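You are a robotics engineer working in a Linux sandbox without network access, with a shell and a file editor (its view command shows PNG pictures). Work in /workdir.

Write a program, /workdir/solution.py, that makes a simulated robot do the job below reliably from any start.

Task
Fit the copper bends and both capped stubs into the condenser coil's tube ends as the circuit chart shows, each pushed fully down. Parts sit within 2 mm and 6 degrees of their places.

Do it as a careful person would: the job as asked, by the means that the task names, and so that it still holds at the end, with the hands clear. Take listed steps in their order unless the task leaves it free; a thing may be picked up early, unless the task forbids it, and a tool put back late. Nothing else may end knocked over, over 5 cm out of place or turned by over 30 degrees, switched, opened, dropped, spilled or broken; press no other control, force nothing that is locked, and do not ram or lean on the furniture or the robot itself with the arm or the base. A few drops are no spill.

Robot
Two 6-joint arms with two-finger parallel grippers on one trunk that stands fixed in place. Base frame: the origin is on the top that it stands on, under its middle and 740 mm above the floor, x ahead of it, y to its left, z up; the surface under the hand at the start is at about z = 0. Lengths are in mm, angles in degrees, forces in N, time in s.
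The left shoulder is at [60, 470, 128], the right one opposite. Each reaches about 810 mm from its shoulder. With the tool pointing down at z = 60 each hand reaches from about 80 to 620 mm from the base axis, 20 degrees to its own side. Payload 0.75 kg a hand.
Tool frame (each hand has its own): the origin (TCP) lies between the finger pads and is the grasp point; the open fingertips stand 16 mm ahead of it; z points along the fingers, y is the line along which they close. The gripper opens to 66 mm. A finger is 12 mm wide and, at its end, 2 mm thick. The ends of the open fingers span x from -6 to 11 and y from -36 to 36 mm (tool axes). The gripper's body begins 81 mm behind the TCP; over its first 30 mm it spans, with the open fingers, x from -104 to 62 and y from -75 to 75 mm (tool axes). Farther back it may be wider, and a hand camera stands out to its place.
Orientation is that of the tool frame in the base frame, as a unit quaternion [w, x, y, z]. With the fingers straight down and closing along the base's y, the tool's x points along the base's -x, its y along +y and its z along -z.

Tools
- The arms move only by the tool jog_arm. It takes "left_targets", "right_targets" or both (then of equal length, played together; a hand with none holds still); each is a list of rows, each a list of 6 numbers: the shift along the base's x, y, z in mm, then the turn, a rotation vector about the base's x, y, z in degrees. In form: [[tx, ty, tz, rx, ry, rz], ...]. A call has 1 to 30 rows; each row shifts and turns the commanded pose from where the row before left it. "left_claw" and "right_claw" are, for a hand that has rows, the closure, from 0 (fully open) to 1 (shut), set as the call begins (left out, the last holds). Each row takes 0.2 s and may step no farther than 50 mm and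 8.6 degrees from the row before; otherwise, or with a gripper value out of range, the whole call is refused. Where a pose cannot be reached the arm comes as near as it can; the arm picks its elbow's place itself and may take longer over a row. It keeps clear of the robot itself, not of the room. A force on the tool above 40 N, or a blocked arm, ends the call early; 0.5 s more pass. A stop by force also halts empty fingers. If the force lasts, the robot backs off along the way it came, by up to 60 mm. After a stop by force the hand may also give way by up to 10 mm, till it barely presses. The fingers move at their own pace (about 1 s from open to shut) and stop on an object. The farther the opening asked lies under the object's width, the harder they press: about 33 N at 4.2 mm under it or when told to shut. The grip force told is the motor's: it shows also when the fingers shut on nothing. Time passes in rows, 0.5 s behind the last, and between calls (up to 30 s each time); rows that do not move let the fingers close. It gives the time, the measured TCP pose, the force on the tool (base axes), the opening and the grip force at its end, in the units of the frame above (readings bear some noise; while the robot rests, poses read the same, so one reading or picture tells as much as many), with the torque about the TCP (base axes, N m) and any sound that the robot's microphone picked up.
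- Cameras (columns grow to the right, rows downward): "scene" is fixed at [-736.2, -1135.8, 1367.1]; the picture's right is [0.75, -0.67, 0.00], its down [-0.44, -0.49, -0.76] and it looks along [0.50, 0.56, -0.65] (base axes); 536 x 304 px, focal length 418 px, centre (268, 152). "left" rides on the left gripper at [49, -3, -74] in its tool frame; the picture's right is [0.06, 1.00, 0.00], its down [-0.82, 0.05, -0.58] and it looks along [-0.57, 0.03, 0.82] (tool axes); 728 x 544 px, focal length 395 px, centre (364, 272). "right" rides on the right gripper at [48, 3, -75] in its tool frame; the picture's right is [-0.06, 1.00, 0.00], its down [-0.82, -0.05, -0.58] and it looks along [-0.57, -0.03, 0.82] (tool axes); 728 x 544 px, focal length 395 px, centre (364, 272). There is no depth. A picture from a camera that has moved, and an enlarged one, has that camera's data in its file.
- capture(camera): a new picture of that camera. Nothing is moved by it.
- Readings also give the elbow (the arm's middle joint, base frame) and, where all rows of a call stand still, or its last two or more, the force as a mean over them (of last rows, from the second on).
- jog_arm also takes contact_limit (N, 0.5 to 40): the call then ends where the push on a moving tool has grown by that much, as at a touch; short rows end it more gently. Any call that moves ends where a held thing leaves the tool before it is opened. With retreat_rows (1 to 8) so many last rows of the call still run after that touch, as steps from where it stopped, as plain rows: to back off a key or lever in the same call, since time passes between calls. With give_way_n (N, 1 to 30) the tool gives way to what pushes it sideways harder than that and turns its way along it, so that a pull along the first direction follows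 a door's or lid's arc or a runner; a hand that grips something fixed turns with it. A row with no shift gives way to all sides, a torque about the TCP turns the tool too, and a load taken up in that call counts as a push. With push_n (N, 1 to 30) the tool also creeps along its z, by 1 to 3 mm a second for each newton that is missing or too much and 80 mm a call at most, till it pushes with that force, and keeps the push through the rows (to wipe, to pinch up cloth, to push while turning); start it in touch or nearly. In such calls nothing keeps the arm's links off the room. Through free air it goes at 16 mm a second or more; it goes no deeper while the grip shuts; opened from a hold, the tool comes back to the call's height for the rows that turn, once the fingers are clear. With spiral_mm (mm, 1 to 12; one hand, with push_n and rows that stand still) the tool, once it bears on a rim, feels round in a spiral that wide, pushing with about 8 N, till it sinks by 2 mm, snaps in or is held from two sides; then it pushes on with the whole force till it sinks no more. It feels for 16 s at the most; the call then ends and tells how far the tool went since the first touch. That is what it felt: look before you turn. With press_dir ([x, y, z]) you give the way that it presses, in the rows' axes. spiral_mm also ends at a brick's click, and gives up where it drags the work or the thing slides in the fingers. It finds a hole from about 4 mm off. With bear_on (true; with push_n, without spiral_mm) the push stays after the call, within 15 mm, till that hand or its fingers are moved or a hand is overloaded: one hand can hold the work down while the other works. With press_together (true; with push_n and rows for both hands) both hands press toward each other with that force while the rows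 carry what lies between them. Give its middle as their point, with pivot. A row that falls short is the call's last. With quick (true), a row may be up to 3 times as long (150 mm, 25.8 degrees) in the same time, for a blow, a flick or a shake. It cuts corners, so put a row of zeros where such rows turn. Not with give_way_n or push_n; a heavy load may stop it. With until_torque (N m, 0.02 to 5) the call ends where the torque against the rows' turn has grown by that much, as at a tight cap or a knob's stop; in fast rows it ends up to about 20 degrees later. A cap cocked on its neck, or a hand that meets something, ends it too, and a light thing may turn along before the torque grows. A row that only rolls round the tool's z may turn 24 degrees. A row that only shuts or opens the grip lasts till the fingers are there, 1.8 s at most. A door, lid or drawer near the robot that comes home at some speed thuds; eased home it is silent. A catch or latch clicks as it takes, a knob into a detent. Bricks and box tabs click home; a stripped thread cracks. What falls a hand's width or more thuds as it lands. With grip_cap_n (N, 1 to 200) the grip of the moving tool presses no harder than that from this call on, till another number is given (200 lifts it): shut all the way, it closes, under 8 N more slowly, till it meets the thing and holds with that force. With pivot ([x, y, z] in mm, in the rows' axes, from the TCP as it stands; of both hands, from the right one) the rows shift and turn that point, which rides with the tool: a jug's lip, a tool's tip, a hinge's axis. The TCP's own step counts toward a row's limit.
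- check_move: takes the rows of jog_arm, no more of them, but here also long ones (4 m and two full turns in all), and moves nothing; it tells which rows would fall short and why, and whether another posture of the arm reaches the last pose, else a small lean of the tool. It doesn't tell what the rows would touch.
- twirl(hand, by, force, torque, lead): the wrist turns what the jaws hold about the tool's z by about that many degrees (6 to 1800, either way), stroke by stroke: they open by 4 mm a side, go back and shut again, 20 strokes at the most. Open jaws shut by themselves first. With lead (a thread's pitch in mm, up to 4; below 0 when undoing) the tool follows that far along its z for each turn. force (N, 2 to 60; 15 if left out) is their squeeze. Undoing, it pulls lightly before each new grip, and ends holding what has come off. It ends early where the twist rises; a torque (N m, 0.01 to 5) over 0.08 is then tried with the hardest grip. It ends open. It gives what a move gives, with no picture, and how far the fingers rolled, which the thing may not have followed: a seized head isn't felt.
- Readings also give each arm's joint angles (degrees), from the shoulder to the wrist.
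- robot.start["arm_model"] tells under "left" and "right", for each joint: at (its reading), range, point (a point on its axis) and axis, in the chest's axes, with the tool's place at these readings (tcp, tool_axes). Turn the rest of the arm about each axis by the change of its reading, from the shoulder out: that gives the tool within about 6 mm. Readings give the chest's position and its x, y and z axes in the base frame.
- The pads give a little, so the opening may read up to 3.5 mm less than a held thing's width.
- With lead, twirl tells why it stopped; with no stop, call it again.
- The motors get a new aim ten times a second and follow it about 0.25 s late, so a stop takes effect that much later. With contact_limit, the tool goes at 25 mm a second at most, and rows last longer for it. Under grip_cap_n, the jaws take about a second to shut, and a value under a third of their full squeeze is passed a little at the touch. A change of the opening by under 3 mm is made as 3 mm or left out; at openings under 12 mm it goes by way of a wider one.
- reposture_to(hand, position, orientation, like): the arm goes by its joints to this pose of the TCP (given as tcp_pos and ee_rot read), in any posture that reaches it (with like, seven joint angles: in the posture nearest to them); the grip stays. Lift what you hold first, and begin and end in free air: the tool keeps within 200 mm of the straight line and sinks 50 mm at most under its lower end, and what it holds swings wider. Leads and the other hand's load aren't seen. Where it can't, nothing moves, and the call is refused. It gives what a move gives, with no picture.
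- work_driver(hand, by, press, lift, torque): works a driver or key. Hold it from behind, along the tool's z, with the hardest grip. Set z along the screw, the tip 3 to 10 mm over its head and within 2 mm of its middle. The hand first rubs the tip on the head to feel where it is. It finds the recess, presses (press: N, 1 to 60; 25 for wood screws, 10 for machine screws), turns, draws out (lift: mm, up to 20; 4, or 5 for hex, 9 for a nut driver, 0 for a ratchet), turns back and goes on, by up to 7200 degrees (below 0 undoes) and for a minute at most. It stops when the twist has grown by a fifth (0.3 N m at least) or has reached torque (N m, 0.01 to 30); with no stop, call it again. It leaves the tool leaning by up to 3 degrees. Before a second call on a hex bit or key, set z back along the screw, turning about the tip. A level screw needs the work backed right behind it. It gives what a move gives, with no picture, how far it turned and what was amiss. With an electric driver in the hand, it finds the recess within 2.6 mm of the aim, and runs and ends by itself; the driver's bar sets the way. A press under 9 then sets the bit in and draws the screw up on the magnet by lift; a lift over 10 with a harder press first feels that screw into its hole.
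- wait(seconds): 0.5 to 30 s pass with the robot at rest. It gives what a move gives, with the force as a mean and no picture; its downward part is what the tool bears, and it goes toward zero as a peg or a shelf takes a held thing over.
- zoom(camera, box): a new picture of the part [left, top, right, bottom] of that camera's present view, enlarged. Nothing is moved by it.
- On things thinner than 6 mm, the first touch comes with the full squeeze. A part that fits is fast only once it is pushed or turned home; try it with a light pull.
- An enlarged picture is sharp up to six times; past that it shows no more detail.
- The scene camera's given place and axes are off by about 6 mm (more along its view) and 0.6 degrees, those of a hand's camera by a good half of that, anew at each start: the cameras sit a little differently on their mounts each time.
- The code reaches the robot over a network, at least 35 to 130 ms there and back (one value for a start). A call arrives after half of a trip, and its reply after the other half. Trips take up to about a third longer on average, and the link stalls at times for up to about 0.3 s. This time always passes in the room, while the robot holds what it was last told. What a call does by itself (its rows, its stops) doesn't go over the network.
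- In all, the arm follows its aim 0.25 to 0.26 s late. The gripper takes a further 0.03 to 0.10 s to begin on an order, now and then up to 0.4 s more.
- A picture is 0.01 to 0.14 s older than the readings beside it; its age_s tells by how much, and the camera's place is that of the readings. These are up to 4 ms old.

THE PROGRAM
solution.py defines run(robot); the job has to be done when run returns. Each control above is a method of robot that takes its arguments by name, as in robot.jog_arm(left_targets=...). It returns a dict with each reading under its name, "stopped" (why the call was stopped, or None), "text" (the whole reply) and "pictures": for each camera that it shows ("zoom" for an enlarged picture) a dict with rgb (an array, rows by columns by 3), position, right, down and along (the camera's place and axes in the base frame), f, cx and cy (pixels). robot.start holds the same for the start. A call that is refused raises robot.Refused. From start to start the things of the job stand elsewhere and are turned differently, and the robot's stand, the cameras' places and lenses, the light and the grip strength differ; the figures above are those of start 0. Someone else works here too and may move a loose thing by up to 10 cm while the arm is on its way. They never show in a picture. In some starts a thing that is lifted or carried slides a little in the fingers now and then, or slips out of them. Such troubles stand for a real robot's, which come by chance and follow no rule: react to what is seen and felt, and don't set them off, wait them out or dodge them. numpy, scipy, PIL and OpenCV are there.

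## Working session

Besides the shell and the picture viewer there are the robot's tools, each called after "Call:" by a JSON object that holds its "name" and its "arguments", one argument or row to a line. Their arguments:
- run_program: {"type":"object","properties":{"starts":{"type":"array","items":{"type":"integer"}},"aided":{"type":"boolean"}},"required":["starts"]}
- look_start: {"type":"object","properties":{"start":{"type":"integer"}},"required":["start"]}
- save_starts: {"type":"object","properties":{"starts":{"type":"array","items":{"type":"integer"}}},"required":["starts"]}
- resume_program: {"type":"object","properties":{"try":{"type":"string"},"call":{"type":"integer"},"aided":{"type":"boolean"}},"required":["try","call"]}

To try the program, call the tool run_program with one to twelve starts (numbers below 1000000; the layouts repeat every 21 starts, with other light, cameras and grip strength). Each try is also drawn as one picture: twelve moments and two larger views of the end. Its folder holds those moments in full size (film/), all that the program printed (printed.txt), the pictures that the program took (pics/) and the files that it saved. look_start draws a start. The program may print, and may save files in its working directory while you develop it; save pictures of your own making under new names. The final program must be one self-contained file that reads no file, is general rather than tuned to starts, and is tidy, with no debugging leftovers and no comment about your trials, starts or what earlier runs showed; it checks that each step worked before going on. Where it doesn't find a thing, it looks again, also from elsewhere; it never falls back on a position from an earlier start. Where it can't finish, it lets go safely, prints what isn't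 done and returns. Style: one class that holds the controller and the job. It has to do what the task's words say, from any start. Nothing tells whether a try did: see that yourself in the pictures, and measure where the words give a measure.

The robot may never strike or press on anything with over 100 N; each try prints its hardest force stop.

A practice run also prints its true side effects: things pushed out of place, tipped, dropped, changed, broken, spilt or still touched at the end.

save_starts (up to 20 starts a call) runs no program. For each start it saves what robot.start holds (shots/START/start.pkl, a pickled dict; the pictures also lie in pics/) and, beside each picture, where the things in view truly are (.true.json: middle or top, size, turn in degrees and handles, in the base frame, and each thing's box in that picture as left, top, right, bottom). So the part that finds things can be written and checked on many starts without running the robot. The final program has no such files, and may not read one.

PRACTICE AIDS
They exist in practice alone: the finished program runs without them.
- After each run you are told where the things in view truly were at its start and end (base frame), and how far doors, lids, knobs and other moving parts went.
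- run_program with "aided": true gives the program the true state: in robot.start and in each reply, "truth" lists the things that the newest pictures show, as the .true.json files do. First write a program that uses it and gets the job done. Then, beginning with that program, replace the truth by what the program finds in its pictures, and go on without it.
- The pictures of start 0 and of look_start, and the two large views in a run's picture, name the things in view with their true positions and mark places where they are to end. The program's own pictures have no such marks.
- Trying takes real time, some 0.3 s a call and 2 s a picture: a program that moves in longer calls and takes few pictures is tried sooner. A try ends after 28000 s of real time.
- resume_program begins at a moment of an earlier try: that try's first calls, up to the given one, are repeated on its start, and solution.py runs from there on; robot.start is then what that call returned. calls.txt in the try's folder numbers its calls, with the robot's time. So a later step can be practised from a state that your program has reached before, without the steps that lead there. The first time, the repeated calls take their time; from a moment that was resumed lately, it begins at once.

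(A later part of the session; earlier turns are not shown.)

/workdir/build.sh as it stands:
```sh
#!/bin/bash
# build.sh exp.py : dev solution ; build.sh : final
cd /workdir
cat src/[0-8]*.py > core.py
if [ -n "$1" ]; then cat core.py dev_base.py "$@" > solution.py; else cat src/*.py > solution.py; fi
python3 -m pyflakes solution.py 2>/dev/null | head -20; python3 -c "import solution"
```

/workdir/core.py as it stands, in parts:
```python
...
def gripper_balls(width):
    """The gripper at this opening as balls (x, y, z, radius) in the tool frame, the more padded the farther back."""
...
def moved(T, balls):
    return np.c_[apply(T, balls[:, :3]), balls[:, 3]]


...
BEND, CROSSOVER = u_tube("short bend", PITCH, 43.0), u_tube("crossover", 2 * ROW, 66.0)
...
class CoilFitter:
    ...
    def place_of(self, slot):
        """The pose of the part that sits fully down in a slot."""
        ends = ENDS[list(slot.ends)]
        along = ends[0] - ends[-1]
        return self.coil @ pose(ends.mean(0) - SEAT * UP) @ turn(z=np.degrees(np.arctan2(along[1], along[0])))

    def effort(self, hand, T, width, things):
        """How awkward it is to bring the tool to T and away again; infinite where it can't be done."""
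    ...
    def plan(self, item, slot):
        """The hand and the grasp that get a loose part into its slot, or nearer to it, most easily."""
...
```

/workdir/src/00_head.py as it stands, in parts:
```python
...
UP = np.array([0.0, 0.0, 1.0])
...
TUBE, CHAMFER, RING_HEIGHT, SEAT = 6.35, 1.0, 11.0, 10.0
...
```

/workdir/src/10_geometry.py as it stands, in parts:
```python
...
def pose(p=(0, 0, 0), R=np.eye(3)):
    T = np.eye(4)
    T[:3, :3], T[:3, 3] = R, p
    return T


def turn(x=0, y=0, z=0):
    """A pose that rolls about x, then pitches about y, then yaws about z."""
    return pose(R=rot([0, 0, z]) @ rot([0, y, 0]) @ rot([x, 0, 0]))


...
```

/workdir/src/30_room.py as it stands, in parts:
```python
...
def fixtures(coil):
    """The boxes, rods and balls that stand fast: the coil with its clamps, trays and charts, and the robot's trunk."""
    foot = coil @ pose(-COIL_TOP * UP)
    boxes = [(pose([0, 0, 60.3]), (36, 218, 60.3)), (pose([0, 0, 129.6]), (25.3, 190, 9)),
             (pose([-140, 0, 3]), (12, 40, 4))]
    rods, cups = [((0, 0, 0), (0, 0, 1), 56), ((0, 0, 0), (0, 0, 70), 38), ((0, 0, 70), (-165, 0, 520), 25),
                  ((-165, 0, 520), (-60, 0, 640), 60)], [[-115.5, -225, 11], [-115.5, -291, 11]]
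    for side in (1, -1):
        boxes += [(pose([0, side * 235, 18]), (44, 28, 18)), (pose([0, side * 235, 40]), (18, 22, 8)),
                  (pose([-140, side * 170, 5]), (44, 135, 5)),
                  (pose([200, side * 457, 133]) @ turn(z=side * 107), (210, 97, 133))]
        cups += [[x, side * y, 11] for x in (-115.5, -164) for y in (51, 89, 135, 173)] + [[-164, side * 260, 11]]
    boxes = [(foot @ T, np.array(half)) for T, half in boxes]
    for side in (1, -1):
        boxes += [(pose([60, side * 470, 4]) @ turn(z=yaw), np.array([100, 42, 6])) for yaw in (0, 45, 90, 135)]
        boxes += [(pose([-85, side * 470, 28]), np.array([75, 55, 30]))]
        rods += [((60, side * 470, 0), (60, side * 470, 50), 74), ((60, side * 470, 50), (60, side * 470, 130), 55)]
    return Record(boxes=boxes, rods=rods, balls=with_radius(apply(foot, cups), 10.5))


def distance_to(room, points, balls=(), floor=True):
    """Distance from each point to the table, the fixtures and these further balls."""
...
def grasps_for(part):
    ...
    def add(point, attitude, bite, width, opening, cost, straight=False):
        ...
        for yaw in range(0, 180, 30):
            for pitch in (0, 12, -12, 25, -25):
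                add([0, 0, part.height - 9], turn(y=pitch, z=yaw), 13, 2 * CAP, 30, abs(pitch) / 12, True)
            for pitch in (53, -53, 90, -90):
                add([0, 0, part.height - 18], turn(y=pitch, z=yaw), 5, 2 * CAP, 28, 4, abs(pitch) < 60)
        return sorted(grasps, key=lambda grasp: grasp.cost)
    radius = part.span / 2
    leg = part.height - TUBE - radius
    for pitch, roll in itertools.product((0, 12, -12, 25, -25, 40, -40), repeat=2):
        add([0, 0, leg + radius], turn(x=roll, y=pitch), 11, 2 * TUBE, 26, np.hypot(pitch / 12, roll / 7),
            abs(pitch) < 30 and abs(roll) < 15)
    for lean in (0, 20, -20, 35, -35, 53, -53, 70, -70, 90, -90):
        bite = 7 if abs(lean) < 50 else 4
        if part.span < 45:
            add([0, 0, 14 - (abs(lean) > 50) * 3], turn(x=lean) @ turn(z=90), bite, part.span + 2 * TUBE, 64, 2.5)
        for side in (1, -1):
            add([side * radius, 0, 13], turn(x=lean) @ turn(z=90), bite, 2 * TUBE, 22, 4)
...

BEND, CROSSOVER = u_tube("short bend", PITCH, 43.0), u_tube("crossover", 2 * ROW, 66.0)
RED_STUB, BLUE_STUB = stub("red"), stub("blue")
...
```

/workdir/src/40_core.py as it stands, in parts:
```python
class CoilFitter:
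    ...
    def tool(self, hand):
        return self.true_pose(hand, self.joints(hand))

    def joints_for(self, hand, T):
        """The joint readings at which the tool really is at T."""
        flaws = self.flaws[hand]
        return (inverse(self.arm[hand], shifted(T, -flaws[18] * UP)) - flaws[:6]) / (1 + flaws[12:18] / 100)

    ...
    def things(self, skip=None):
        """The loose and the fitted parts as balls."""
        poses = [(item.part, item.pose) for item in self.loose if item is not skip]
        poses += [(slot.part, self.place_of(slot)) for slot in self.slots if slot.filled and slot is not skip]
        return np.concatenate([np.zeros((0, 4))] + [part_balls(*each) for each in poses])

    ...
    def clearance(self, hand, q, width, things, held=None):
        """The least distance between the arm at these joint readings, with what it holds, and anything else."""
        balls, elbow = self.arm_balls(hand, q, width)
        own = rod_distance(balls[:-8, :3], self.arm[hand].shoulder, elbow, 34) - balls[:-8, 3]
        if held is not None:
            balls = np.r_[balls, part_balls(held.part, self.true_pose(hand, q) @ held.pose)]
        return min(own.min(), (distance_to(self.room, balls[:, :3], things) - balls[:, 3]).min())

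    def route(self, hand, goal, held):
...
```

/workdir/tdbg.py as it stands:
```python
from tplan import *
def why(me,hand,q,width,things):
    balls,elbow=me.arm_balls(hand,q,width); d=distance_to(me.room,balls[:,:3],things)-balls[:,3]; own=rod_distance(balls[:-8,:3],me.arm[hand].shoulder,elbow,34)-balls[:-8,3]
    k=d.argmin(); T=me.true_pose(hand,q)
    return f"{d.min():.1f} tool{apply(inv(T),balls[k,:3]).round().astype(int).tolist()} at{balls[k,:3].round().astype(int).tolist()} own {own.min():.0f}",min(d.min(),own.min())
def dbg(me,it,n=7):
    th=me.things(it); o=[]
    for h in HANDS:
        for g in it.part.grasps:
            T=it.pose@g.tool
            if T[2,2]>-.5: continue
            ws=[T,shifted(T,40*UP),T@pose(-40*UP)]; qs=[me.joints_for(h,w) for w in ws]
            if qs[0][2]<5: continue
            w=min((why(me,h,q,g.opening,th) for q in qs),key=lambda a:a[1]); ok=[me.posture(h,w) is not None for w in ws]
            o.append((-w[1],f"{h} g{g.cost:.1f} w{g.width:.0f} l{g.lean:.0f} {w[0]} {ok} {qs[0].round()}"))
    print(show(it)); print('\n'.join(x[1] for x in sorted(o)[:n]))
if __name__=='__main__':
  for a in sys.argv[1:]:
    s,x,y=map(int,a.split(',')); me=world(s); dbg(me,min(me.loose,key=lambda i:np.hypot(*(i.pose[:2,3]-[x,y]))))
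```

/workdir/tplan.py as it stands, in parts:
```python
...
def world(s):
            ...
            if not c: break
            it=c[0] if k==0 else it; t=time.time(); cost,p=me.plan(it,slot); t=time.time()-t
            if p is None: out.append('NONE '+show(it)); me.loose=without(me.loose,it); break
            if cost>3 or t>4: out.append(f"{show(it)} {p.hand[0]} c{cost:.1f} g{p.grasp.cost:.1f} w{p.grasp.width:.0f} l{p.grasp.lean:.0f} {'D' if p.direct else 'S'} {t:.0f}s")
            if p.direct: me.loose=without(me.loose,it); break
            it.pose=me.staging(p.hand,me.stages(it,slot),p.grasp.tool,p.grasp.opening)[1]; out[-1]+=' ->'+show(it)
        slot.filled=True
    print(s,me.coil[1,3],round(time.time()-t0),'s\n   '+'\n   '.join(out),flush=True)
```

```bash
cd /workdir && python3 - <<'E'
s=open('src/30_room.py').read()
a=s.index("    for pitch, roll in itertools.product((0, 12"); b=s.index("BEND, CROSSOVER = ")
s=s[:a]+'''    for pitch, roll in itertools.product((0, 12, -12, 25, -25), repeat=2):
        add([0, 0, leg + radius], turn(x=roll, y=pitch), 11, 2 * TUBE, 26, np.hypot(pitch / 12, roll / 7),
            abs(roll) < 15)
    for lean in (0, 12, -12, 20, -20, 28, -28, 36, -36, 45, -45, 53, -53, 70, -70, 90, -90):
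        across, bite = turn(x=lean) @ turn(z=90), 7 if abs(lean) < 40 else 4
        if part.span < 45:
            add([0, 0, 7 + bite], across, bite, part.span + 2 * TUBE, 62, 2.5)
        for side in (1, -1):
            add([side * radius, 0, 13], across, bite, 2 * TUBE, 22, 4)
    spots = [pose(leg * UP) @ turn(y=angle) @ pose(radius * UP) for angle in (-80, -40, 0, 40, 80)]
    spots += [pose([side * radius, 0, 11]) @ turn(y=side * 90) for side in (1, -1)]
    for spot, roll, pitch in itertools.product(spots, range(-150, 180, 30), (0, 22, -22, 45, -45)):
        add(spot[:3, 3], pose(R=spot[:3, :3]) @ turn(x=roll, y=pitch), 4.5, 2 * TUBE, 22,
            4 + abs(pitch) / 30 + 0.5 * (roll % 90 > 0))
    return sorted(grasps, key=lambda grasp: grasp.cost)


'''+s[b:]
s=s.replace("boxes = [(pose([0, 0, 60.3]), (36, 218, 60.3)), (pose([0, 0, 129.6]), (25.3, 190, 9)),\n             (pose([-140, 0, 3]), (12, 40, 4))]",
 "boxes = [(pose([0, 0, 76.5]), (36, 218, 44.2)), (pose([0, 0, 69.3]), (25.3, 190, 69.2)),\n             (pose([-140, 0, 3]), (12, 40, 4))]")
open('src/30_room.py','w').write(s)
s=open('src/40_core.py').read()
s=s.replace('''        return min(own.min(), (distance_to(self.room, balls[:, :3], things) - balls[:, 3]).min())
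''','''        height = balls[:, 2] - balls[:, 3]
        height += 4 * ((balls[:, 3] < 0.5) & (height > 0.2))
        return min(own.min(), height.min(), (distance_to(self.room, balls[:, :3], things, False) - balls[:, 3]).min())
''')
open('src/40_core.py','w').write(s)
s=open('tplan.py').read()
s=s.replace('''            it=c[0] if k==0 else it; t=time.time(); cost,p=me.plan(it,slot); t=time.time()-t
''','''            t=time.time()
            if k==0:
                n=max(1,sum(not x.filled and x.part is slot.part and (me.place_of(x)[1,3]>me.coil[1,3])==(me.place_of(slot)[1,3]>me.coil[1,3]) for x in me.slots)); best=None
                for it in sorted(c[:n],key=lambda i:i.pose[0,3]):
                    r=me.plan(it,slot)
                    if best is None or r[0]<best[0][0]: best=(r,it)
                    if r[0]<4: break
                (cost,p),it=best
            else: cost,p=me.plan(it,slot)
            t=time.time()-t
''')
open('tplan.py','w').write(s)
E
time ./build.sh e3.py; (timeout 560 python3 tplan.py 0 1 2 3 4 5 6 7 8 9 10 > tmp/p1.txt &  timeout 560 python3 tplan.py 11 12 13 14 15 16 17 18 19 20 > tmp/p2.txt; wait); cat tmp/p1.txt tmp/p2.txt
```

```text
0 0.0 13 s
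   short[211, 45, 22]y-99t0 r c9.2 g2.5 w51 l36 S 4s ->short[27, 132, 22]y60t0
   short[227, -34, 22]y82t0 l c9.6 g2.5 w51 l45 S 1s ->short[27, 110, 22]y30t0
1 0.0 96 s
   short[217, 246, 22]y120t0 l c11.0 g4.5 w13 l0 S 43s ->short[247, 330, 22]y60t0
   NONE short[127, 345, 7]y-62t91
   NONE short[233, 177, 22]y95t0
   short[215, -29, 22]y-58t0 r c9.6 g2.5 w51 l45 S 1s ->short[27, -110, 22]y30t0
2 0.0 14 s
   short[216, 201, 22]y-116t0 l c10.5 g4.1 w13 l0 S 1s ->short[247, 330, 22]y-150t0
   short[209, 13, 22]y-37t0 r c3.3 g2.7 w13 l0 D 1s
3 0.0 207 s
   NONE short[219, 91, 7]y23t91
   short[188, -129, 27]y63t15 r c3.3 g2.7 w13 l0 D 49s
   short[213, -387, 22]y-144t0 r c0.6 g0.0 w13 l0 D 48s
   short[215, -215, 22]y-50t0 l c12.6 g4.7 w13 l58 S 49s ->short[5, -242, 22]y-120t0
   NONE short[63, -173, 7]y131t91
4 50.0 13 s
   short[226, -89, 22]y-112t0 r c10.9 g4.5 w13 l0 S 1s ->short[247, -280, 22]y-120t0
   NONE short[197, 84, 7]y58t91
5 50.0 15 s
   short[225, 171, 22]y121t0 l c10.8 g4.5 w13 l0 S 2s ->short[49, 94, 22]y90t0
6 50.0 91 s
   short[209, 57, 22]y-95t0 l c9.4 g2.5 w51 l20 S 50s ->short[27, 116, 22]y-150t0
   NONE short[174, 54, 7]y-90t91
7 -50.0 7 s
   NONE short[211, -82, 7]y132t91
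11 0.0 9 s
   short[190, 33, 27]y-68t15 r c3.9 g2.7 w13 l0 D 1s
   short[229, -87, 22]y105t0 r c11.7 g4.5 w13 l0 S 1s ->short[27, -110, 22]y180t0
12 50.0 47 s
   NONE short[269, 357, 7]y-67t91
   short[217, 145, 22]y-42t0 l c10.4 g2.7 w13 l0 S 1s ->short[49, 94, 22]y180t0
13 0.0 13 s
   short[194, -136, 27]y43t16 r c3.5 g2.7 w13 l0 D 1s
   short[209, -67, 22]y-92t0 l c9.2 g2.5 w51 l36 S 2s ->short[27, -132, 22]y120t0
14 0.0 14 s
   short[229, -105, 22]y-74t0 r c11.6 g4.5 w13 l0 S 1s ->short[27, -110, 22]y0t0
15 50.0 16 s
   short[211, 56, 22]y142t0 l c3.0 g2.7 w13 l0 D 1s
   short[220, -125, 22]y-143t0 r c5.4 g2.7 w13 l0 D 2s
   short[219, -7, 22]y-44t0 l c10.4 g4.0 w13 l40 S 1s ->short[27, -126, 22]y-150t0
16 -50.0 62 s
   NONE short[183, -64, 7]y158t91
17 50.0 83 s
   short[216, 222, 22]y-27t0 l c3.3 g2.7 w13 l0 D 36s
   NONE short[211, 302, 7]y88t91
   short[212, 122, 22]y-99t0 l c9.2 g2.5 w51 l36 S 1s ->short[49, 94, 22]y-150t0
18 50.0 11 s
   NONE short[217, 117, 7]y113t91
   short[228, -33, 22]y-96t0 r c9.5 g2.5 w51 l45 S 1s ->short[27, -126, 22]y30t0
19 50.0 14 s
   short[210, 68, 22]y101t0 l c9.2 g2.5 w51 l36 S 2s ->short[27, 116, 22]y30t0
   short[190, -119, 27]y-42t17 r c3.3 g2.7 w13 l0 D 1s
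20 0.0 154 s
   NONE short[161, 320, 12]y-122t94
   short[225, -115, 22]y88t0 r c11.5 g4.5 w13 l0 S 54s ->short[27, -110, 22]y120t0
   NONE short[207, -57, 7]y-88t91
real	0m2.234s
user	0m1.795s
sys	0m0.613s
```

```bash
cd /workdir && cat > t11.py <<'E'
from tdbg import *
me=world(1); me.loose=[]; th=me.things()
for yaw in (0,90,180,270):
  P=pose([30,200,0])@turn(z=yaw)@turn(x=90)@pose([0,7.2,-21.5])
  for g in BEND.grasps:
    T=P@g.tool
    if 50<g.lean<60 and T[2,2]<-.5 and g.width>40:
        q=me.joints_for('left',T); print(yaw,g.width,g.lean.round(),why(me,'left',q,g.opening,th)[0],q.round(),me.effort('left',T,g.opening,th))
for g in BEND.grasps:
    if 50<g.lean<60 and g.width>40:
        B=moved(g.tool,gripper_balls(g.opening)); print('upright',(B[:,2]-B[:,3]).min(),g.tool[:3,0])
E
python3 t11.py
```

```text
0 50.7 53.0 0.1 tool[8, -34, 16] at[64, 209, 1] own 134 [-94.  33. 100.  -3.  84. 177.] inf
0 50.7 53.0 -13.6 tool[-100, -12, -142] at[18, 36, 68] own 189 [-94.  34.  99.  -3.  84.  -3.] inf
90 50.7 53.0 0.1 tool[8, 34, 16] at[21, 167, 1] own 150 [-73.  19. 123. -42.  58. 137.] 2.914411673313686
90 50.7 53.0 0.1 tool[-2, -34, 16] at[21, 167, 1] own 150 [-72.  20. 123. -42.  58. -42.] 2.8910511370952205
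180 50.7 53.0 0.1 tool[8, -33, 16] at[-3, 191, 1] own 81 [-101.    0.  148.  127.    8. -136.] inf
180 50.7 53.0 0.1 tool[-2, 34, 16] at[-3, 191, 1] own 73 [-101.    1.  149.  133.    9.   38.] inf
270 50.7 53.0 0.1 tool[8, -34, 16] at[39, 166, 1] own 159 [-118.   22.  118.   36.   64. -142.] 2.999654343740466
270 50.7 53.0 0.1 tool[-2, 33, 16] at[39, 167, 1] own 159 [-119.   23.  118.   36.   64.   38.] 2.89105113709537
upright 3.7287512502661624 [-0.  -0.6 -0.8]
upright -17.385955986882376 [0.  0.6 0.8]
upright -17.385955986882376 [-0.  -0.6  0.8]
upright 3.728751250266159 [ 0.   0.6 -0.8]
```

```bash
cd /workdir && ls -la . src runs && cat build.sh && wc -l src/* && cat src/00_head.py src/10_geometry.py
```

```text
.:
total 284
drwxr-xr-x  8 agent agent  4096 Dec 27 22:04 .
drwxr-xr-x 22 root  root   4096 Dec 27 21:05 ..
-rw-r--r--  1 agent agent   975 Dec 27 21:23 an1.py
-rwxr-xr-x  1 agent agent   290 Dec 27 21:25 build.sh
-rw-r--r--  1 agent agent  1624 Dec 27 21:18 cal1.py
-rw-r--r--  1 agent agent  1849 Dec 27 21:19 cal2.py
-rw-r--r--  1 agent agent  3180 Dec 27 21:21 cal3.py
-rw-r--r--  1 agent agent  2704 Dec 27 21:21 cal4.py
-rw-r--r--  1 agent agent 60350 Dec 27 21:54 core.py
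-rw-r--r--  1 agent agent  1540 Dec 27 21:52 dev_base.py
-rw-r--r--  1 agent agent  1315 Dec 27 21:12 e1.py
-rw-r--r--  1 agent agent  1836 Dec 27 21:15 e2.py
-rw-r--r--  1 agent agent  3377 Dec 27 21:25 e3.py
-rw-r--r--  1 agent agent  1092 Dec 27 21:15 kin.py
-rw-r--r--  1 agent agent  1814 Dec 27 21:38 ld.py
-rw-r--r--  1 agent agent  1346 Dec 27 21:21 mont.py
drwxr-xr-x  2 agent agent  4096 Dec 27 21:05 pics
drwxr-xr-x 11 agent agent  4096 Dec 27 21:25 runs
drwxr-xr-x 25 agent agent  4096 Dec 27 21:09 shots
-rw-r--r--  1 agent agent 65267 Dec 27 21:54 solution.py
drwxr-xr-x  2 agent agent  4096 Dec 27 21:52 src
drwxr-xr-x  3 agent agent  4096 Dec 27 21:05 start0
-rw-r--r--  1 agent agent  1115 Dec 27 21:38 t1.py
-rw-r--r--  1 agent agent   556 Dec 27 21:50 t10.py
-rw-r--r--  1 agent agent   546 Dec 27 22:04 t11.py
-rw-r--r--  1 agent agent   599 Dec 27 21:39 t2.py
-rw-r--r--  1 agent agent  2576 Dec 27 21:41 t3.py
-rw-r--r--  1 agent agent  2208 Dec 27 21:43 t4.py
-rw-r--r--  1 agent agent  2263 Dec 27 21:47 t4b.py
-rw-r--r--  1 agent agent  1108 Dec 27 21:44 t5.py
-rw-r--r--  1 agent agent   695 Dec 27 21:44 t6.py
-rw-r--r--  1 agent agent   540 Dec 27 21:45 t7.py
-rw-r--r--  1 agent agent  1017 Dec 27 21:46 t8.py
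-rw-r--r--  1 agent agent   643 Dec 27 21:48 t9.py
-rw-r--r--  1 agent agent  1194 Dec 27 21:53 tdbg.py
drwxr-xr-x  2 agent agent  4096 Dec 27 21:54 tmp
-rw-r--r--  1 agent agent  2823 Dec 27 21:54 tplan.py
-rw-r--r--  1 agent agent  7777 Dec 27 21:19 vis.py
-rw-r--r--  1 agent agent  3189 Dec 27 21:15 xl.py
-rw-r--r--  1 agent agent  2097 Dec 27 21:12 xlib.py

runs:
total 44
drwxr-xr-x 11 agent agent 4096 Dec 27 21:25 .
drwxr-xr-x  8 agent agent 4096 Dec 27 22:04 ..
drwxr-xr-x  3 agent agent 4096 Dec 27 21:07 002_start1
drwxr-xr-x  4 agent agent 4096 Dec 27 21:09 004_start4
drwxr-xr-x  4 agent agent 4096 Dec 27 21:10 005_start13
drwxr-xr-x  4 agent agent 4096 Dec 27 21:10 005_start17
drwxr-xr-x  4 agent agent 4096 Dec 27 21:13 006_start4
drwxr-xr-x  4 agent agent 4096 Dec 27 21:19 007_start0
drwxr-xr-x  4 agent agent 4096 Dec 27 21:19 007_start4
drwxr-xr-x  4 agent agent 4096 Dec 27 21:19 007_start7
drwxr-xr-x  4 agent agent 4096 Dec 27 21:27 008_start1

src:
total 84
drwxr-xr-x 2 agent agent  4096 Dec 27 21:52 .
drwxr-xr-x 8 agent agent  4096 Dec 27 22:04 ..
-rw-r--r-- 1 agent agent  1034 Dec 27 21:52 00_head.py
-rw-r--r-- 1 agent agent  3969 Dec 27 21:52 10_geometry.py
-rw-r--r-- 1 agent agent  9954 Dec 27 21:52 20_vision.py
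-rw-r--r-- 1 agent agent  5197 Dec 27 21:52 25_parts.py
-rw-r--r-- 1 agent agent  6902 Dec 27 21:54 30_room.py
-rw-r--r-- 1 agent agent 17784 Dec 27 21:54 40_core.py
-rw-r--r-- 1 agent agent  9920 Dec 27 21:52 50_find.py
-rw-r--r-- 1 agent agent  5590 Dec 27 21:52 60_plan.py
#!/bin/bash
# build.sh exp.py : dev solution ; build.sh : final
cd /workdir
cat src/[0-8]*.py > core.py
if [ -n "$1" ]; then cat core.py dev_base.py "$@" > solution.py; else cat src/*.py > solution.py; fi
python3 -m pyflakes solution.py 2>/dev/null | head -20; python3 -c "import solution"
   34 src/00_head.py
  105 src/10_geometry.py
  184 src/20_vision.py
   97 src/25_parts.py
  130 src/30_room.py
  314 src/40_core.py
  170 src/50_find.py
   91 src/60_plan.py
 1125 total
"""Fits the return bends, the crossover and the two stubs into a condenser coil."""
import heapq
import itertools
from functools import lru_cache
from types import SimpleNamespace as Record

import cv2
import numpy as np
from scipy.spatial.distance import cdist
from scipy.spatial.transform import Rotation

HANDS = ("left", "right")
SIDE = {"left": 1, "right": -1}
UP = np.array([0.0, 0.0, 1.0])

PITCH = 38.0
ROW = PITCH * np.sqrt(3) / 2
ENDS = np.array([[(row - 0.5) * ROW, PITCH * (4.75 - i - 0.5 * row), 0] for row in (0, 1) for i in range(10)])
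END_RIM, END_BODY, END_FOOT, END_HEIGHT = 8.76, 7.38, 6.91, 17.8
COIL_TOP = 138.5
TUBE, CHAMFER, RING_HEIGHT, SEAT = 6.35, 1.0, 11.0, 10.0
STUB_HEIGHT, CAP, CAP_START = 64.0, 7.9, 32.0

FINGERTIP, FINGER_MIDDLE = 16.0, 2.8
COPPER, BLUE = 0.085, -0.17
EDGE_REDUNDANCY = 4.0

JOINT_PLAY = np.array([0.08, 0.5, 0.35, 0.2, 0.12, 0.2])
ARM_SPREAD = np.r_[2, 1.2, 1.2, 3.5, 2.5, 3, [0.7] * 3, [0.3] * 3, [0.4] * 6, 2]
COIL_SPREAD = np.array([40, 80, 4])

HOVER, TRAVEL_ROOM = 40.0, 22.0


# ---------------------------------------------------------------- poses and kinematics

def without(things, thing):
    return [other for other in things if other is not thing]


def unit(v):
    return v / (np.linalg.norm(v, axis=-1, keepdims=True) + 1e-12)


def rot(vector):
    """Rotation matrix of a rotation vector in degrees."""
    return Rotation.from_rotvec(np.radians(np.array(vector, float))).as_matrix()


def rotvec(R):
    return np.degrees(Rotation.from_matrix(R).as_rotvec())


def pose(p=(0, 0, 0), R=np.eye(3)):
    T = np.eye(4)
    T[:3, :3], T[:3, 3] = R, p
    return T


def turn(x=0, y=0, z=0):
    """A pose that rolls about x, then pitches about y, then yaws about z."""
    return pose(R=rot([0, 0, z]) @ rot([0, y, 0]) @ rot([x, 0, 0]))


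def inv(T):
    return pose(-T[:3, :3].T @ T[:3, 3], T[:3, :3].T)


def apply(T, points):
    return np.asarray(points, float) @ T[:3, :3].T + T[:3, 3]


def nudge(T, twist, centre=None):
    """T shifted by twist[:3] and turned by twist[3:] about centre (its own origin by default)."""
    centre = T[:3, 3] if centre is None else centre
    R = rot(twist[3:])
    return pose(centre + R @ (T[:3, 3] - centre) + twist[:3], R @ T[:3, :3])


def gap(A, B):
    """The twist that takes pose B to pose A."""
    return np.r_[A[:3, 3] - B[:3, 3], rotvec(A[:3, :3] @ B[:3, :3].T)]


def shifted(T, shift):
    return pose(T[:3, 3] + shift, T[:3, :3])


def angle_between(a, b):
    return np.degrees(np.arccos(np.clip(unit(a) @ unit(b), -1, 1)))


DOWN = turn(y=180)


def arm_of(model, chest):
    """Shoulder, link lengths and joint limits of an arm in the angles that forward() uses."""
    point = np.array(model["point"]) + chest
    upper, fore = point[3] - point[1], point[5] - point[3]
    crook = np.degrees(np.arctan2(upper[:2] @ unit(fore[:2]), upper[2])) - model["at"][1]
    limits = np.array([model["range"][i] for i in (0, 1, 3, 4, 5, 6)])
    limits += np.array([0, crook, -crook, 0, 0, 0])[:, None]
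    return Record(shoulder=point[1], upper=np.linalg.norm(upper), fore=np.linalg.norm(fore),
                  hand=np.linalg.norm(model["tcp"] + chest - point[5]), limits=limits)


def forward(arm, q):
    """Tool pose, and a point and the axis of each joint, for heading, shoulder, elbow, roll, pitch, roll."""
    a = np.radians(q)
    c, s = np.cos(a), np.sin(a)
    out, side = np.array([c[0], s[0], 0]), np.array([-s[0], c[0], 0])
    elbow = arm.shoulder + arm.upper * (s[1] * out + c[1] * UP)
    fore = np.sin(a[1] + a[2]) * out + np.cos(a[1] + a[2]) * UP
    below = np.cos(a[1] + a[2]) * out - np.sin(a[1] + a[2]) * UP
    wrist = elbow + arm.fore * fore
    hinge, below = c[3] * side - s[3] * below, c[3] * below + s[3] * side
    z, x = c[4] * fore + s[4] * below, c[4] * below - s[4] * fore
    R = np.array([c[5] * x + s[5] * hinge, c[5] * hinge - s[5] * x, z]).T
    points = np.array([arm.shoulder, arm.shoulder, elbow, wrist, wrist, wrist])
    return pose(wrist + arm.hand * z, R), points, np.array([UP, side, side, fore, hinge, z])


def inverse(arm, T):
    """Joint angles for a tool pose, elbow up. Out of reach, the elbow comes out straight."""
    y, z = T[:3, 1], T[:3, 2]
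    d = T[:3, 3] - arm.hand * z - arm.shoulder
    heading, span = np.arctan2(d[1], d[0]), np.linalg.norm(d)
    lift = np.arccos(np.clip((arm.upper ** 2 + span ** 2 - arm.fore ** 2) / (2 * arm.upper * span), -1, 1))
    shoulder = np.arccos(d[2] / span) - lift
    out = np.array([np.cos(heading), np.sin(heading), 0])
    side = np.array([-out[1], out[0], 0])
    fore = unit(d - arm.upper * (np.sin(shoulder) * out + np.cos(shoulder) * UP))
    below = (fore @ UP) * out - (fore @ out) * UP
    roll = np.arctan2(z @ side, z @ below)
    hinge = np.cos(roll) * side - np.sin(roll) * below
    return np.degrees([heading, shoulder, np.arctan2(fore @ out, fore[2]) - shoulder, roll,
                       np.arccos(np.clip(fore @ z, -1, 1)), np.arctan2(T[:3, 0] @ hinge, y @ hinge)])
```

```bash
cd /workdir && cat src/20_vision.py src/25_parts.py
```

```text
# ---------------------------------------------------------------- pictures and outlines

def colours(rgb):
    """Per pixel: brightness, two colour differences, and how far the hue lies toward copper."""
    sharp = cv2.GaussianBlur(rgb.astype(np.float32), (0, 0), 0.6)
    soft = cv2.GaussianBlur(sharp, (0, 0), 0.5)
    warm = (soft[..., 0] - soft[..., 2]) / (soft.sum(2) + 40)
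    grey = (soft.sum(2) > 250) & (abs(warm) < 0.07)
    if grey.sum() > 500:
        warm -= np.median(warm[grey])
    return np.dstack([sharp.mean(2), 1.2 * (sharp[..., 0] - sharp[..., 2]),
                      1.2 * (sharp[..., 0] - sharp[..., 1]), warm])


def project(view, points, camera=None):
    camera = view.camera if camera is None else camera
    local = (points - camera[:3, 3]) @ camera[:3, :3]
    return local[..., :2] / np.maximum(local[..., 2:], 1) * view.f + view.centre


def depth(view, points):
    return (points - view.camera[:3, 3]) @ view.camera[:3, 2]


def in_picture(view, points, border=4):
    pixels, size = project(view, points), np.array(view.rgb.shape[1::-1])
    return (depth(view, points) > 20) & (pixels >= border).all(-1) & (pixels < size - border).all(-1)


def on_level(view, pixels, z, camera=None):
    """Where the rays through these pixels meet the height z."""
    camera = view.camera if camera is None else camera
    flat = (np.asarray(pixels, float) - view.centre) / view.f
    rays = np.concatenate([flat, np.ones_like(flat[..., :1])], -1) @ camera[:3, :3].T
    return camera[:3, 3] + rays * (z - camera[2, 3]) / np.minimum(rays[..., 2:], -1e-3)


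def sample(image, pixels):
    """Nearest pixel values, the border repeated."""
    return image[np.clip(np.rint(pixels[..., 1]), 0, image.shape[0] - 1).astype(int),
                 np.clip(np.rint(pixels[..., 0]), 0, image.shape[1] - 1).astype(int)]


def copper_mask(view):
    mask = (view.colours[..., 3] > COPPER).astype(np.uint8)
    return cv2.morphologyEx(mask, cv2.MORPH_CLOSE, np.ones((3, 3), np.uint8))


def blob_centres(mask, least=100):
    hulls = [cv2.convexHull(c) for c in cv2.findContours(mask, cv2.RETR_EXTERNAL, cv2.CHAIN_APPROX_NONE)[0]]
    moments = [m for m in map(cv2.moments, hulls) if m["m00"] > least]
    return np.array([[m["m10"] / m["m00"], m["m01"] / m["m00"]] for m in moments]).reshape(-1, 2)


def find_edges(view, pixels, normals, reach, blue):
    """Offset along each normal to the nearest outline of copper (or of blue plastic); nan where none is."""
    steps = np.arange(-np.ceil(reach) - 5, np.ceil(reach) + 5.01, 0.5)
    at = (pixels[:, None] + steps[:, None] * normals[:, None]).astype(np.float32)
    profile = cv2.remap(view.colours, at[..., 0], at[..., 1], cv2.INTER_LINEAR, borderMode=cv2.BORDER_REPLICATE)
    hue = np.where(blue[:, None], COPPER + BLUE - profile[..., 3], profile[..., 3])
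    k = np.arange(10, len(steps) - 10)
    inside = np.maximum.reduce([hue[:, k - j] for j in (2, 4, 6, 8)])
    outside = np.maximum.reduce([hue[:, k + j] for j in (4, 6, 8)])
    slope = np.pad(np.linalg.norm(profile[:, 2:, :3] - profile[:, :-2, :3], axis=2), ((0, 0), (1, 1)))
    edge = ((inside > COPPER) & (outside < COPPER - 0.02) & (inside - outside > 0.05)
            & (slope[:, k] >= slope[:, k - 1]) & (slope[:, k] > slope[:, k + 1]) & (slope[:, k] > 3))
    score = (edge * np.minimum(slope[:, k], 25) * np.exp(-0.5 * (steps[k] / reach) ** 2)
             * (1 - np.clip(hue[:, k + 3] * 5, 0, 0.8)))
    row, best = np.arange(len(pixels)), k[score.argmax(1)]
    before, peak, after = slope[row, best - 1], slope[row, best], slope[row, best + 1]
    offset = steps[best] + 0.25 * (before - after) / np.minimum(before - 2 * peak + after, -1e-6)
    return np.where(score.max(1) > 0, offset, np.nan)


def hidden(eye, points, balls):
    """Which points lie in line with one of the balls (rows of x, y, z, radius)."""
    if len(balls) == 0 or len(points) == 0:
        return np.zeros(len(points), bool)
    to_ball = balls[:, :3] - eye
    return ((to_ball ** 2).sum(1) - (unit(points - eye) @ to_ball.T) ** 2 < (balls[:, 3] + 0.7) ** 2).any(1)


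def circle(count):
    a = np.arange(count) * 2 * np.pi / count
    return np.c_[np.cos(a), np.sin(a), 0 * a]


def coil_outline(eye, ends):
    """Points, normals, tangents and weights of the outline of these tube ends, in the coil's frame."""
    centres, ring = ENDS[ends][:, None], circle(28)
    facing = unit((eye - centres)[..., :2])

    def misses(points, below, radius):
        ray = points - eye
        cut = eye + ray * (-below - eye[2]) / ray[..., 2:]
        return np.linalg.norm((cut - centres)[..., :2], axis=-1) > radius + 0.25

    pieces = []
    rim = centres + END_RIM * ring
    seen = np.all([misses(rim, below, END_BODY) for below in (3, 6, 10, 14, END_HEIGHT)], 0)
    pieces.append((rim, ring, np.cross(ring, UP), 1.0, seen))
    foot = centres + END_FOOT * ring - END_HEIGHT * UP
    seen = misses(foot, 0, END_RIM) & misses(foot, 8, END_BODY) & ((facing * ring[:, :2]).sum(-1) > 0.5)
    pieces.append((foot, ring, np.cross(ring, UP), 0.3, seen))
    across = np.concatenate([-facing[..., 1:], facing[..., :1], 0 * facing[..., :1]], -1) * [[1], [-1]]
    for below in (5, 7, 9, 11):
        flank = centres + END_BODY * across - below * UP
        pieces.append((flank, across, UP, 1.0, misses(flank, 0, END_RIM)))
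    columns = [[np.broadcast_to(v, p.shape)[seen] for v in (p, n, t)] + [np.full(seen.sum(), w)]
               for p, n, t, w, seen in pieces]
    points, normals, tangents, weights = (np.concatenate(c) for c in zip(*columns))
    return points, normals, tangents, weights, np.zeros(len(points), bool)


def camera_shift(view, brightness):
    """How far a hand camera sits from its given place, told by the open fingers. The view is in the tool frame."""
    edges = [([-1.9, 33, 16], [7.6, 33, 16], [0, -1, 1]), ([-1.9, 33, 16], [-11.4, 35.8, -9], [-1, -1, 0]),
             ([7.6, 36.3, 16], [10.7, 42.3, 1], [1, 0, 0.4])]
    points, outward = [], []
    for first, last, normal in np.r_[edges, np.array(edges) * [1, -1, 1]]:
        along = unit(project(view, last) - project(view, first))
        across = np.array([-along[1], along[0]])
        points += list(np.linspace(first, last, 14)[2:-2])
        outward += [across * np.sign(across @ (project(view, first + normal) - project(view, first)))] * 10
    shift = np.zeros(3)
    for step, count, apart in ((1, 13, 3), (0.2, 6, 0.8)):
        steps = np.arange(-count, count + 1) * step
        shifts = shift + np.stack(np.meshgrid(steps, steps, steps), -1).reshape(-1, 3)
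        pixels = project(view, np.array(points) - shifts[:, None])
        inner, outer = (cv2.remap(brightness, (pixels + side * np.array(outward)).astype(np.float32), None,
                                  cv2.INTER_LINEAR) for side in (-apart, apart))
        shift = shifts[(np.clip(outer - inner, -20, 120 / apart) * (inner < 120)).mean(1).argmax()]
    return shift


def fit(views, outline, T, spread, centre, reaches, covers=()):
    """Moves pose T so that the outline lies on the edges in the views.

    spread: how far T may be off (mm, degrees about centre), or the inverse of its covariance.
    reaches: search distances of the passes, in mm. covers: balls that may hide the outline."""
    prior = np.diag(1 / np.array(spread, float) ** 2) if np.ndim(spread) == 1 else spread
    start, total = T, np.zeros(6)
    for reach in reaches:
        found, wanted = [], 0
        for view in views:
            eye = view.camera[:3, 3]
            points, normals, tangents, weights, blue = outline(apply(inv(T), eye))
            world = apply(T, points)
            keep = in_picture(view, world) & (depth(view, world) < 520)
            keep &= sample(view.free, project(view, world)) & ~hidden(eye, world, covers)
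            if not keep.any():
                continue
            world, pixels = world[keep], project(view, world[keep])
            along = unit(project(view, world + 0.1 * tangents[keep] @ T[:3, :3].T) - pixels)
            outward = np.c_[-along[:, 1], along[:, 0]]
            side = project(view, world + 0.1 * normals[keep] @ T[:3, :3].T) - pixels
            outward *= np.sign((side * outward).sum(1))[:, None]
            window = max(2.5, reach * view.f / np.median(depth(view, world)))
            offset = find_edges(view, pixels, outward, window, blue[keep])
            good = ~np.isnan(offset)
            wanted += keep.sum()
            found.append((view, points[keep][good], (pixels + offset[:, None] * outward)[good],
                          outward[good], weights[keep][good], window))
        if sum(len(f[1]) for f in found) < 12:
            return None
        for step in range(5):
            information, pull, close = np.zeros((6, 6)), np.zeros(6), 0
            for view, points, edges, outward, weights, window in found:
                world, R = apply(T, points), view.camera[:3, :3]
                local = (world - view.camera[:3, 3]) @ R
                slide = np.c_[outward, -(outward * local[:, :2]).sum(1) / local[:, 2]] * view.f / local[:, 2:] @ R.T
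                jacobian = np.c_[slide, np.radians(np.cross(world - centre - total[:3], slide))]
                error = ((edges - project(view, world)) * outward).sum(1)
                grain = max(0.5, 0.12 * view.f / np.median(local[:, 2])) if len(local) else 1
                scale = max(grain, 0.5 * window * 0.7 ** step)
                weight = weights / (1 + (error / scale) ** 2) / scale ** 2
                information += jacobian.T @ (jacobian * weight[:, None]) / EDGE_REDUNDANCY
                pull += jacobian.T @ (weight * error) / EDGE_REDUNDANCY
                close += (abs(error) < 2.4 * grain).sum()
            total += np.linalg.solve(information + prior, pull - prior @ total)
            T = nudge(start, total, centre)
    return Record(pose=T, information=information, count=close, share=close / wanted, moved=total, found=found)


# ---------------------------------------------------------------- the parts

def u_tube(name, span, height):
    """A U-shaped tube. Its frame: the origin between the tips, x along the span, z toward the apex."""
    radius = span / 2
    leg = height - TUBE - radius
    a = np.linspace(0, np.pi, int(np.pi * radius / 1.5))
    z = np.arange(CHAMFER, leg - 0.5, 1.5)
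    rising = np.c_[0 * z + radius, 0 * z, z]
    line = np.r_[rising, np.c_[radius * np.cos(a), 0 * a, leg + radius * np.sin(a)], rising[::-1] * [-1, 1, 1]]
    return Record(name=name, span=span, height=height, line=line, radii=np.full(len(line), TUBE),
                  colour=np.full(len(line), "copper"), yaws=(0, 180))


def stub(colour):
    """A straight tube with a plastic cap. Its frame: the origin at the tip, z toward the cap."""
    z = np.arange(CHAMFER, STUB_HEIGHT - CHAMFER, 1.0)
    return Record(name=colour + " stub", span=0, height=STUB_HEIGHT, line=np.c_[0 * z, 0 * z, z],
                  radii=np.where(z < CAP_START, TUBE, CAP), colour=np.where(z < CAP_START, "copper", colour),
                  yaws=range(0, 360, 30))


def part_outline(eye, part):
    """Points, normals, tangents and weights of a part's outline in its own frame, and which of them are blue."""
    line, radii = part.line, part.radii[:, None]
    tangents = unit(np.gradient(line, axis=0))
    to_eye = eye - line
    to_eye -= (to_eye * tangents).sum(1, keepdims=True) * tangents
    lean = np.minimum(radii / np.linalg.norm(to_eye, axis=1, keepdims=True), 1)
    across = np.cross(tangents, unit(to_eye)) * np.sqrt(1 - lean ** 2)
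    normals = np.r_[unit(to_eye) * lean + across, unit(to_eye) * lean - across]
    index, tangents = np.tile(np.arange(len(line)), 2), np.r_[tangents, tangents]
    ring = circle(24)
    for end in [0, len(line) - 1] + list(np.flatnonzero(np.diff(part.radii)) + 1):
        normals, tangents = np.r_[normals, ring], np.r_[tangents, np.cross(ring, UP)]
        index = np.r_[index, [end] * len(ring)]
    points = line[index] + radii[index] * normals
    rays = unit(points - eye)
    axes = unit(np.gradient(line, axis=0))
    reach = ((line - eye) * axes).sum(1) / np.where(abs(rays @ axes.T) < 1e-3, 1e-3, rays @ axes.T)
    through = np.linalg.norm(eye + rays[:, None] * reach[..., None] - line, axis=2) < part.radii - 0.15
    keep = ~through.any(1) & (abs(line[index, 2] - RING_HEIGHT) > 2)
    return points[keep], normals[keep], tangents[keep], np.ones(keep.sum()), part.colour[index][keep] == "blue"


def lying(yaw):
    return turn(x=90, z=yaw)


def resting_poses(part):
    """The ways a part can rest on a level top, with its middle over the origin."""
    if part.span:
        turns = [turn(z=yaw) for yaw in range(0, 180, 10)] + [turn(y=15, z=yaw) for yaw in range(0, 360, 15)]
    else:
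        turns = [turn()]
    poses = [T @ pose(-part.height / 2 * UP) for T in turns + [lying(yaw) for yaw in range(0, 360, 12)]]
    return [shifted(T, (part.radii - apply(T, part.line)[:, 2]).max() * UP - TUBE * UP * (T[2, 2] > 0.5)) for T in poses]


def middle_of(part, T):
    return apply(T, part.height / 2 * UP)


def match_shape(view, evidence, part, spot, poses):
    """Scores each resting pose near the spot. Gives (score, pose) pairs, the best first.

    evidence: a picture for each colour, 1 where that shows, -1 where it doesn't, and 0 where it can't be told."""
    eye, scale, size, shades = view.camera[:3, 3], 1.25, int(part.span * 0.4) + 32, [part.colour[-1], "copper"]
    z = unit(spot + 20 * UP - eye)
    x = unit(np.cross(view.camera[:3, 1], z))
    facing = Record(camera=pose(eye, np.array([x, np.cross(z, x), z]).T), centre=np.array([size, size]),
                    f=np.linalg.norm(spot + 20 * UP - eye) / scale)
    grid = np.stack(np.meshgrid(*[np.arange(-size - 20, size + 21.0)] * 2, facing.f), -1)[:, :, 0]
    pixels = project(view, apply(facing.camera, grid)).astype(np.float32)
    crops = [cv2.remap(evidence[shade], pixels, None, cv2.INTER_LINEAR) for shade in shades]

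    def stroke(points, width):
        line = np.rint(16 * (project(facing, points) - project(facing, centre) + size)).astype(np.int32)
        return cv2.polylines(np.zeros((2 * size + 1,) * 2, np.float32), [line], False, 1, int(width / scale), shift=4)

    results = []
    for T in poses:
        T = shifted(T, spot)
        centre, main = middle_of(part, T), apply(T, part.line[part.colour == shades[0]][3:-3])
        body = stroke(main, 1.8 * part.radii[-1])
        near = cv2.dilate(body, np.ones((3, 3), np.uint8))
        halo = stroke(main, 3.6 * part.radii[-1]) - near
        rest = 0 * body if part.span else stroke(apply(T, part.line[16:-36]), 1.5 * TUBE) * (1 - near)
        area = body.sum() + rest.sum()
        scores = cv2.matchTemplate(crops[0], 0.6 * body / area - 0.4 * halo / halo.sum(), cv2.TM_CCORR)
        if not part.span:
            scores += cv2.matchTemplate(crops[1], 0.6 * rest / area, cv2.TM_CCORR) - 0.08 * (T[2, 2] < 0.5)
        _, score, _, at = cv2.minMaxLoc(scores)
        results.append((score, shifted(T, on_level(facing, np.array(at) - 20 + size, centre[2]) - centre)))
    return sorted(results, key=lambda result: -result[0])
```

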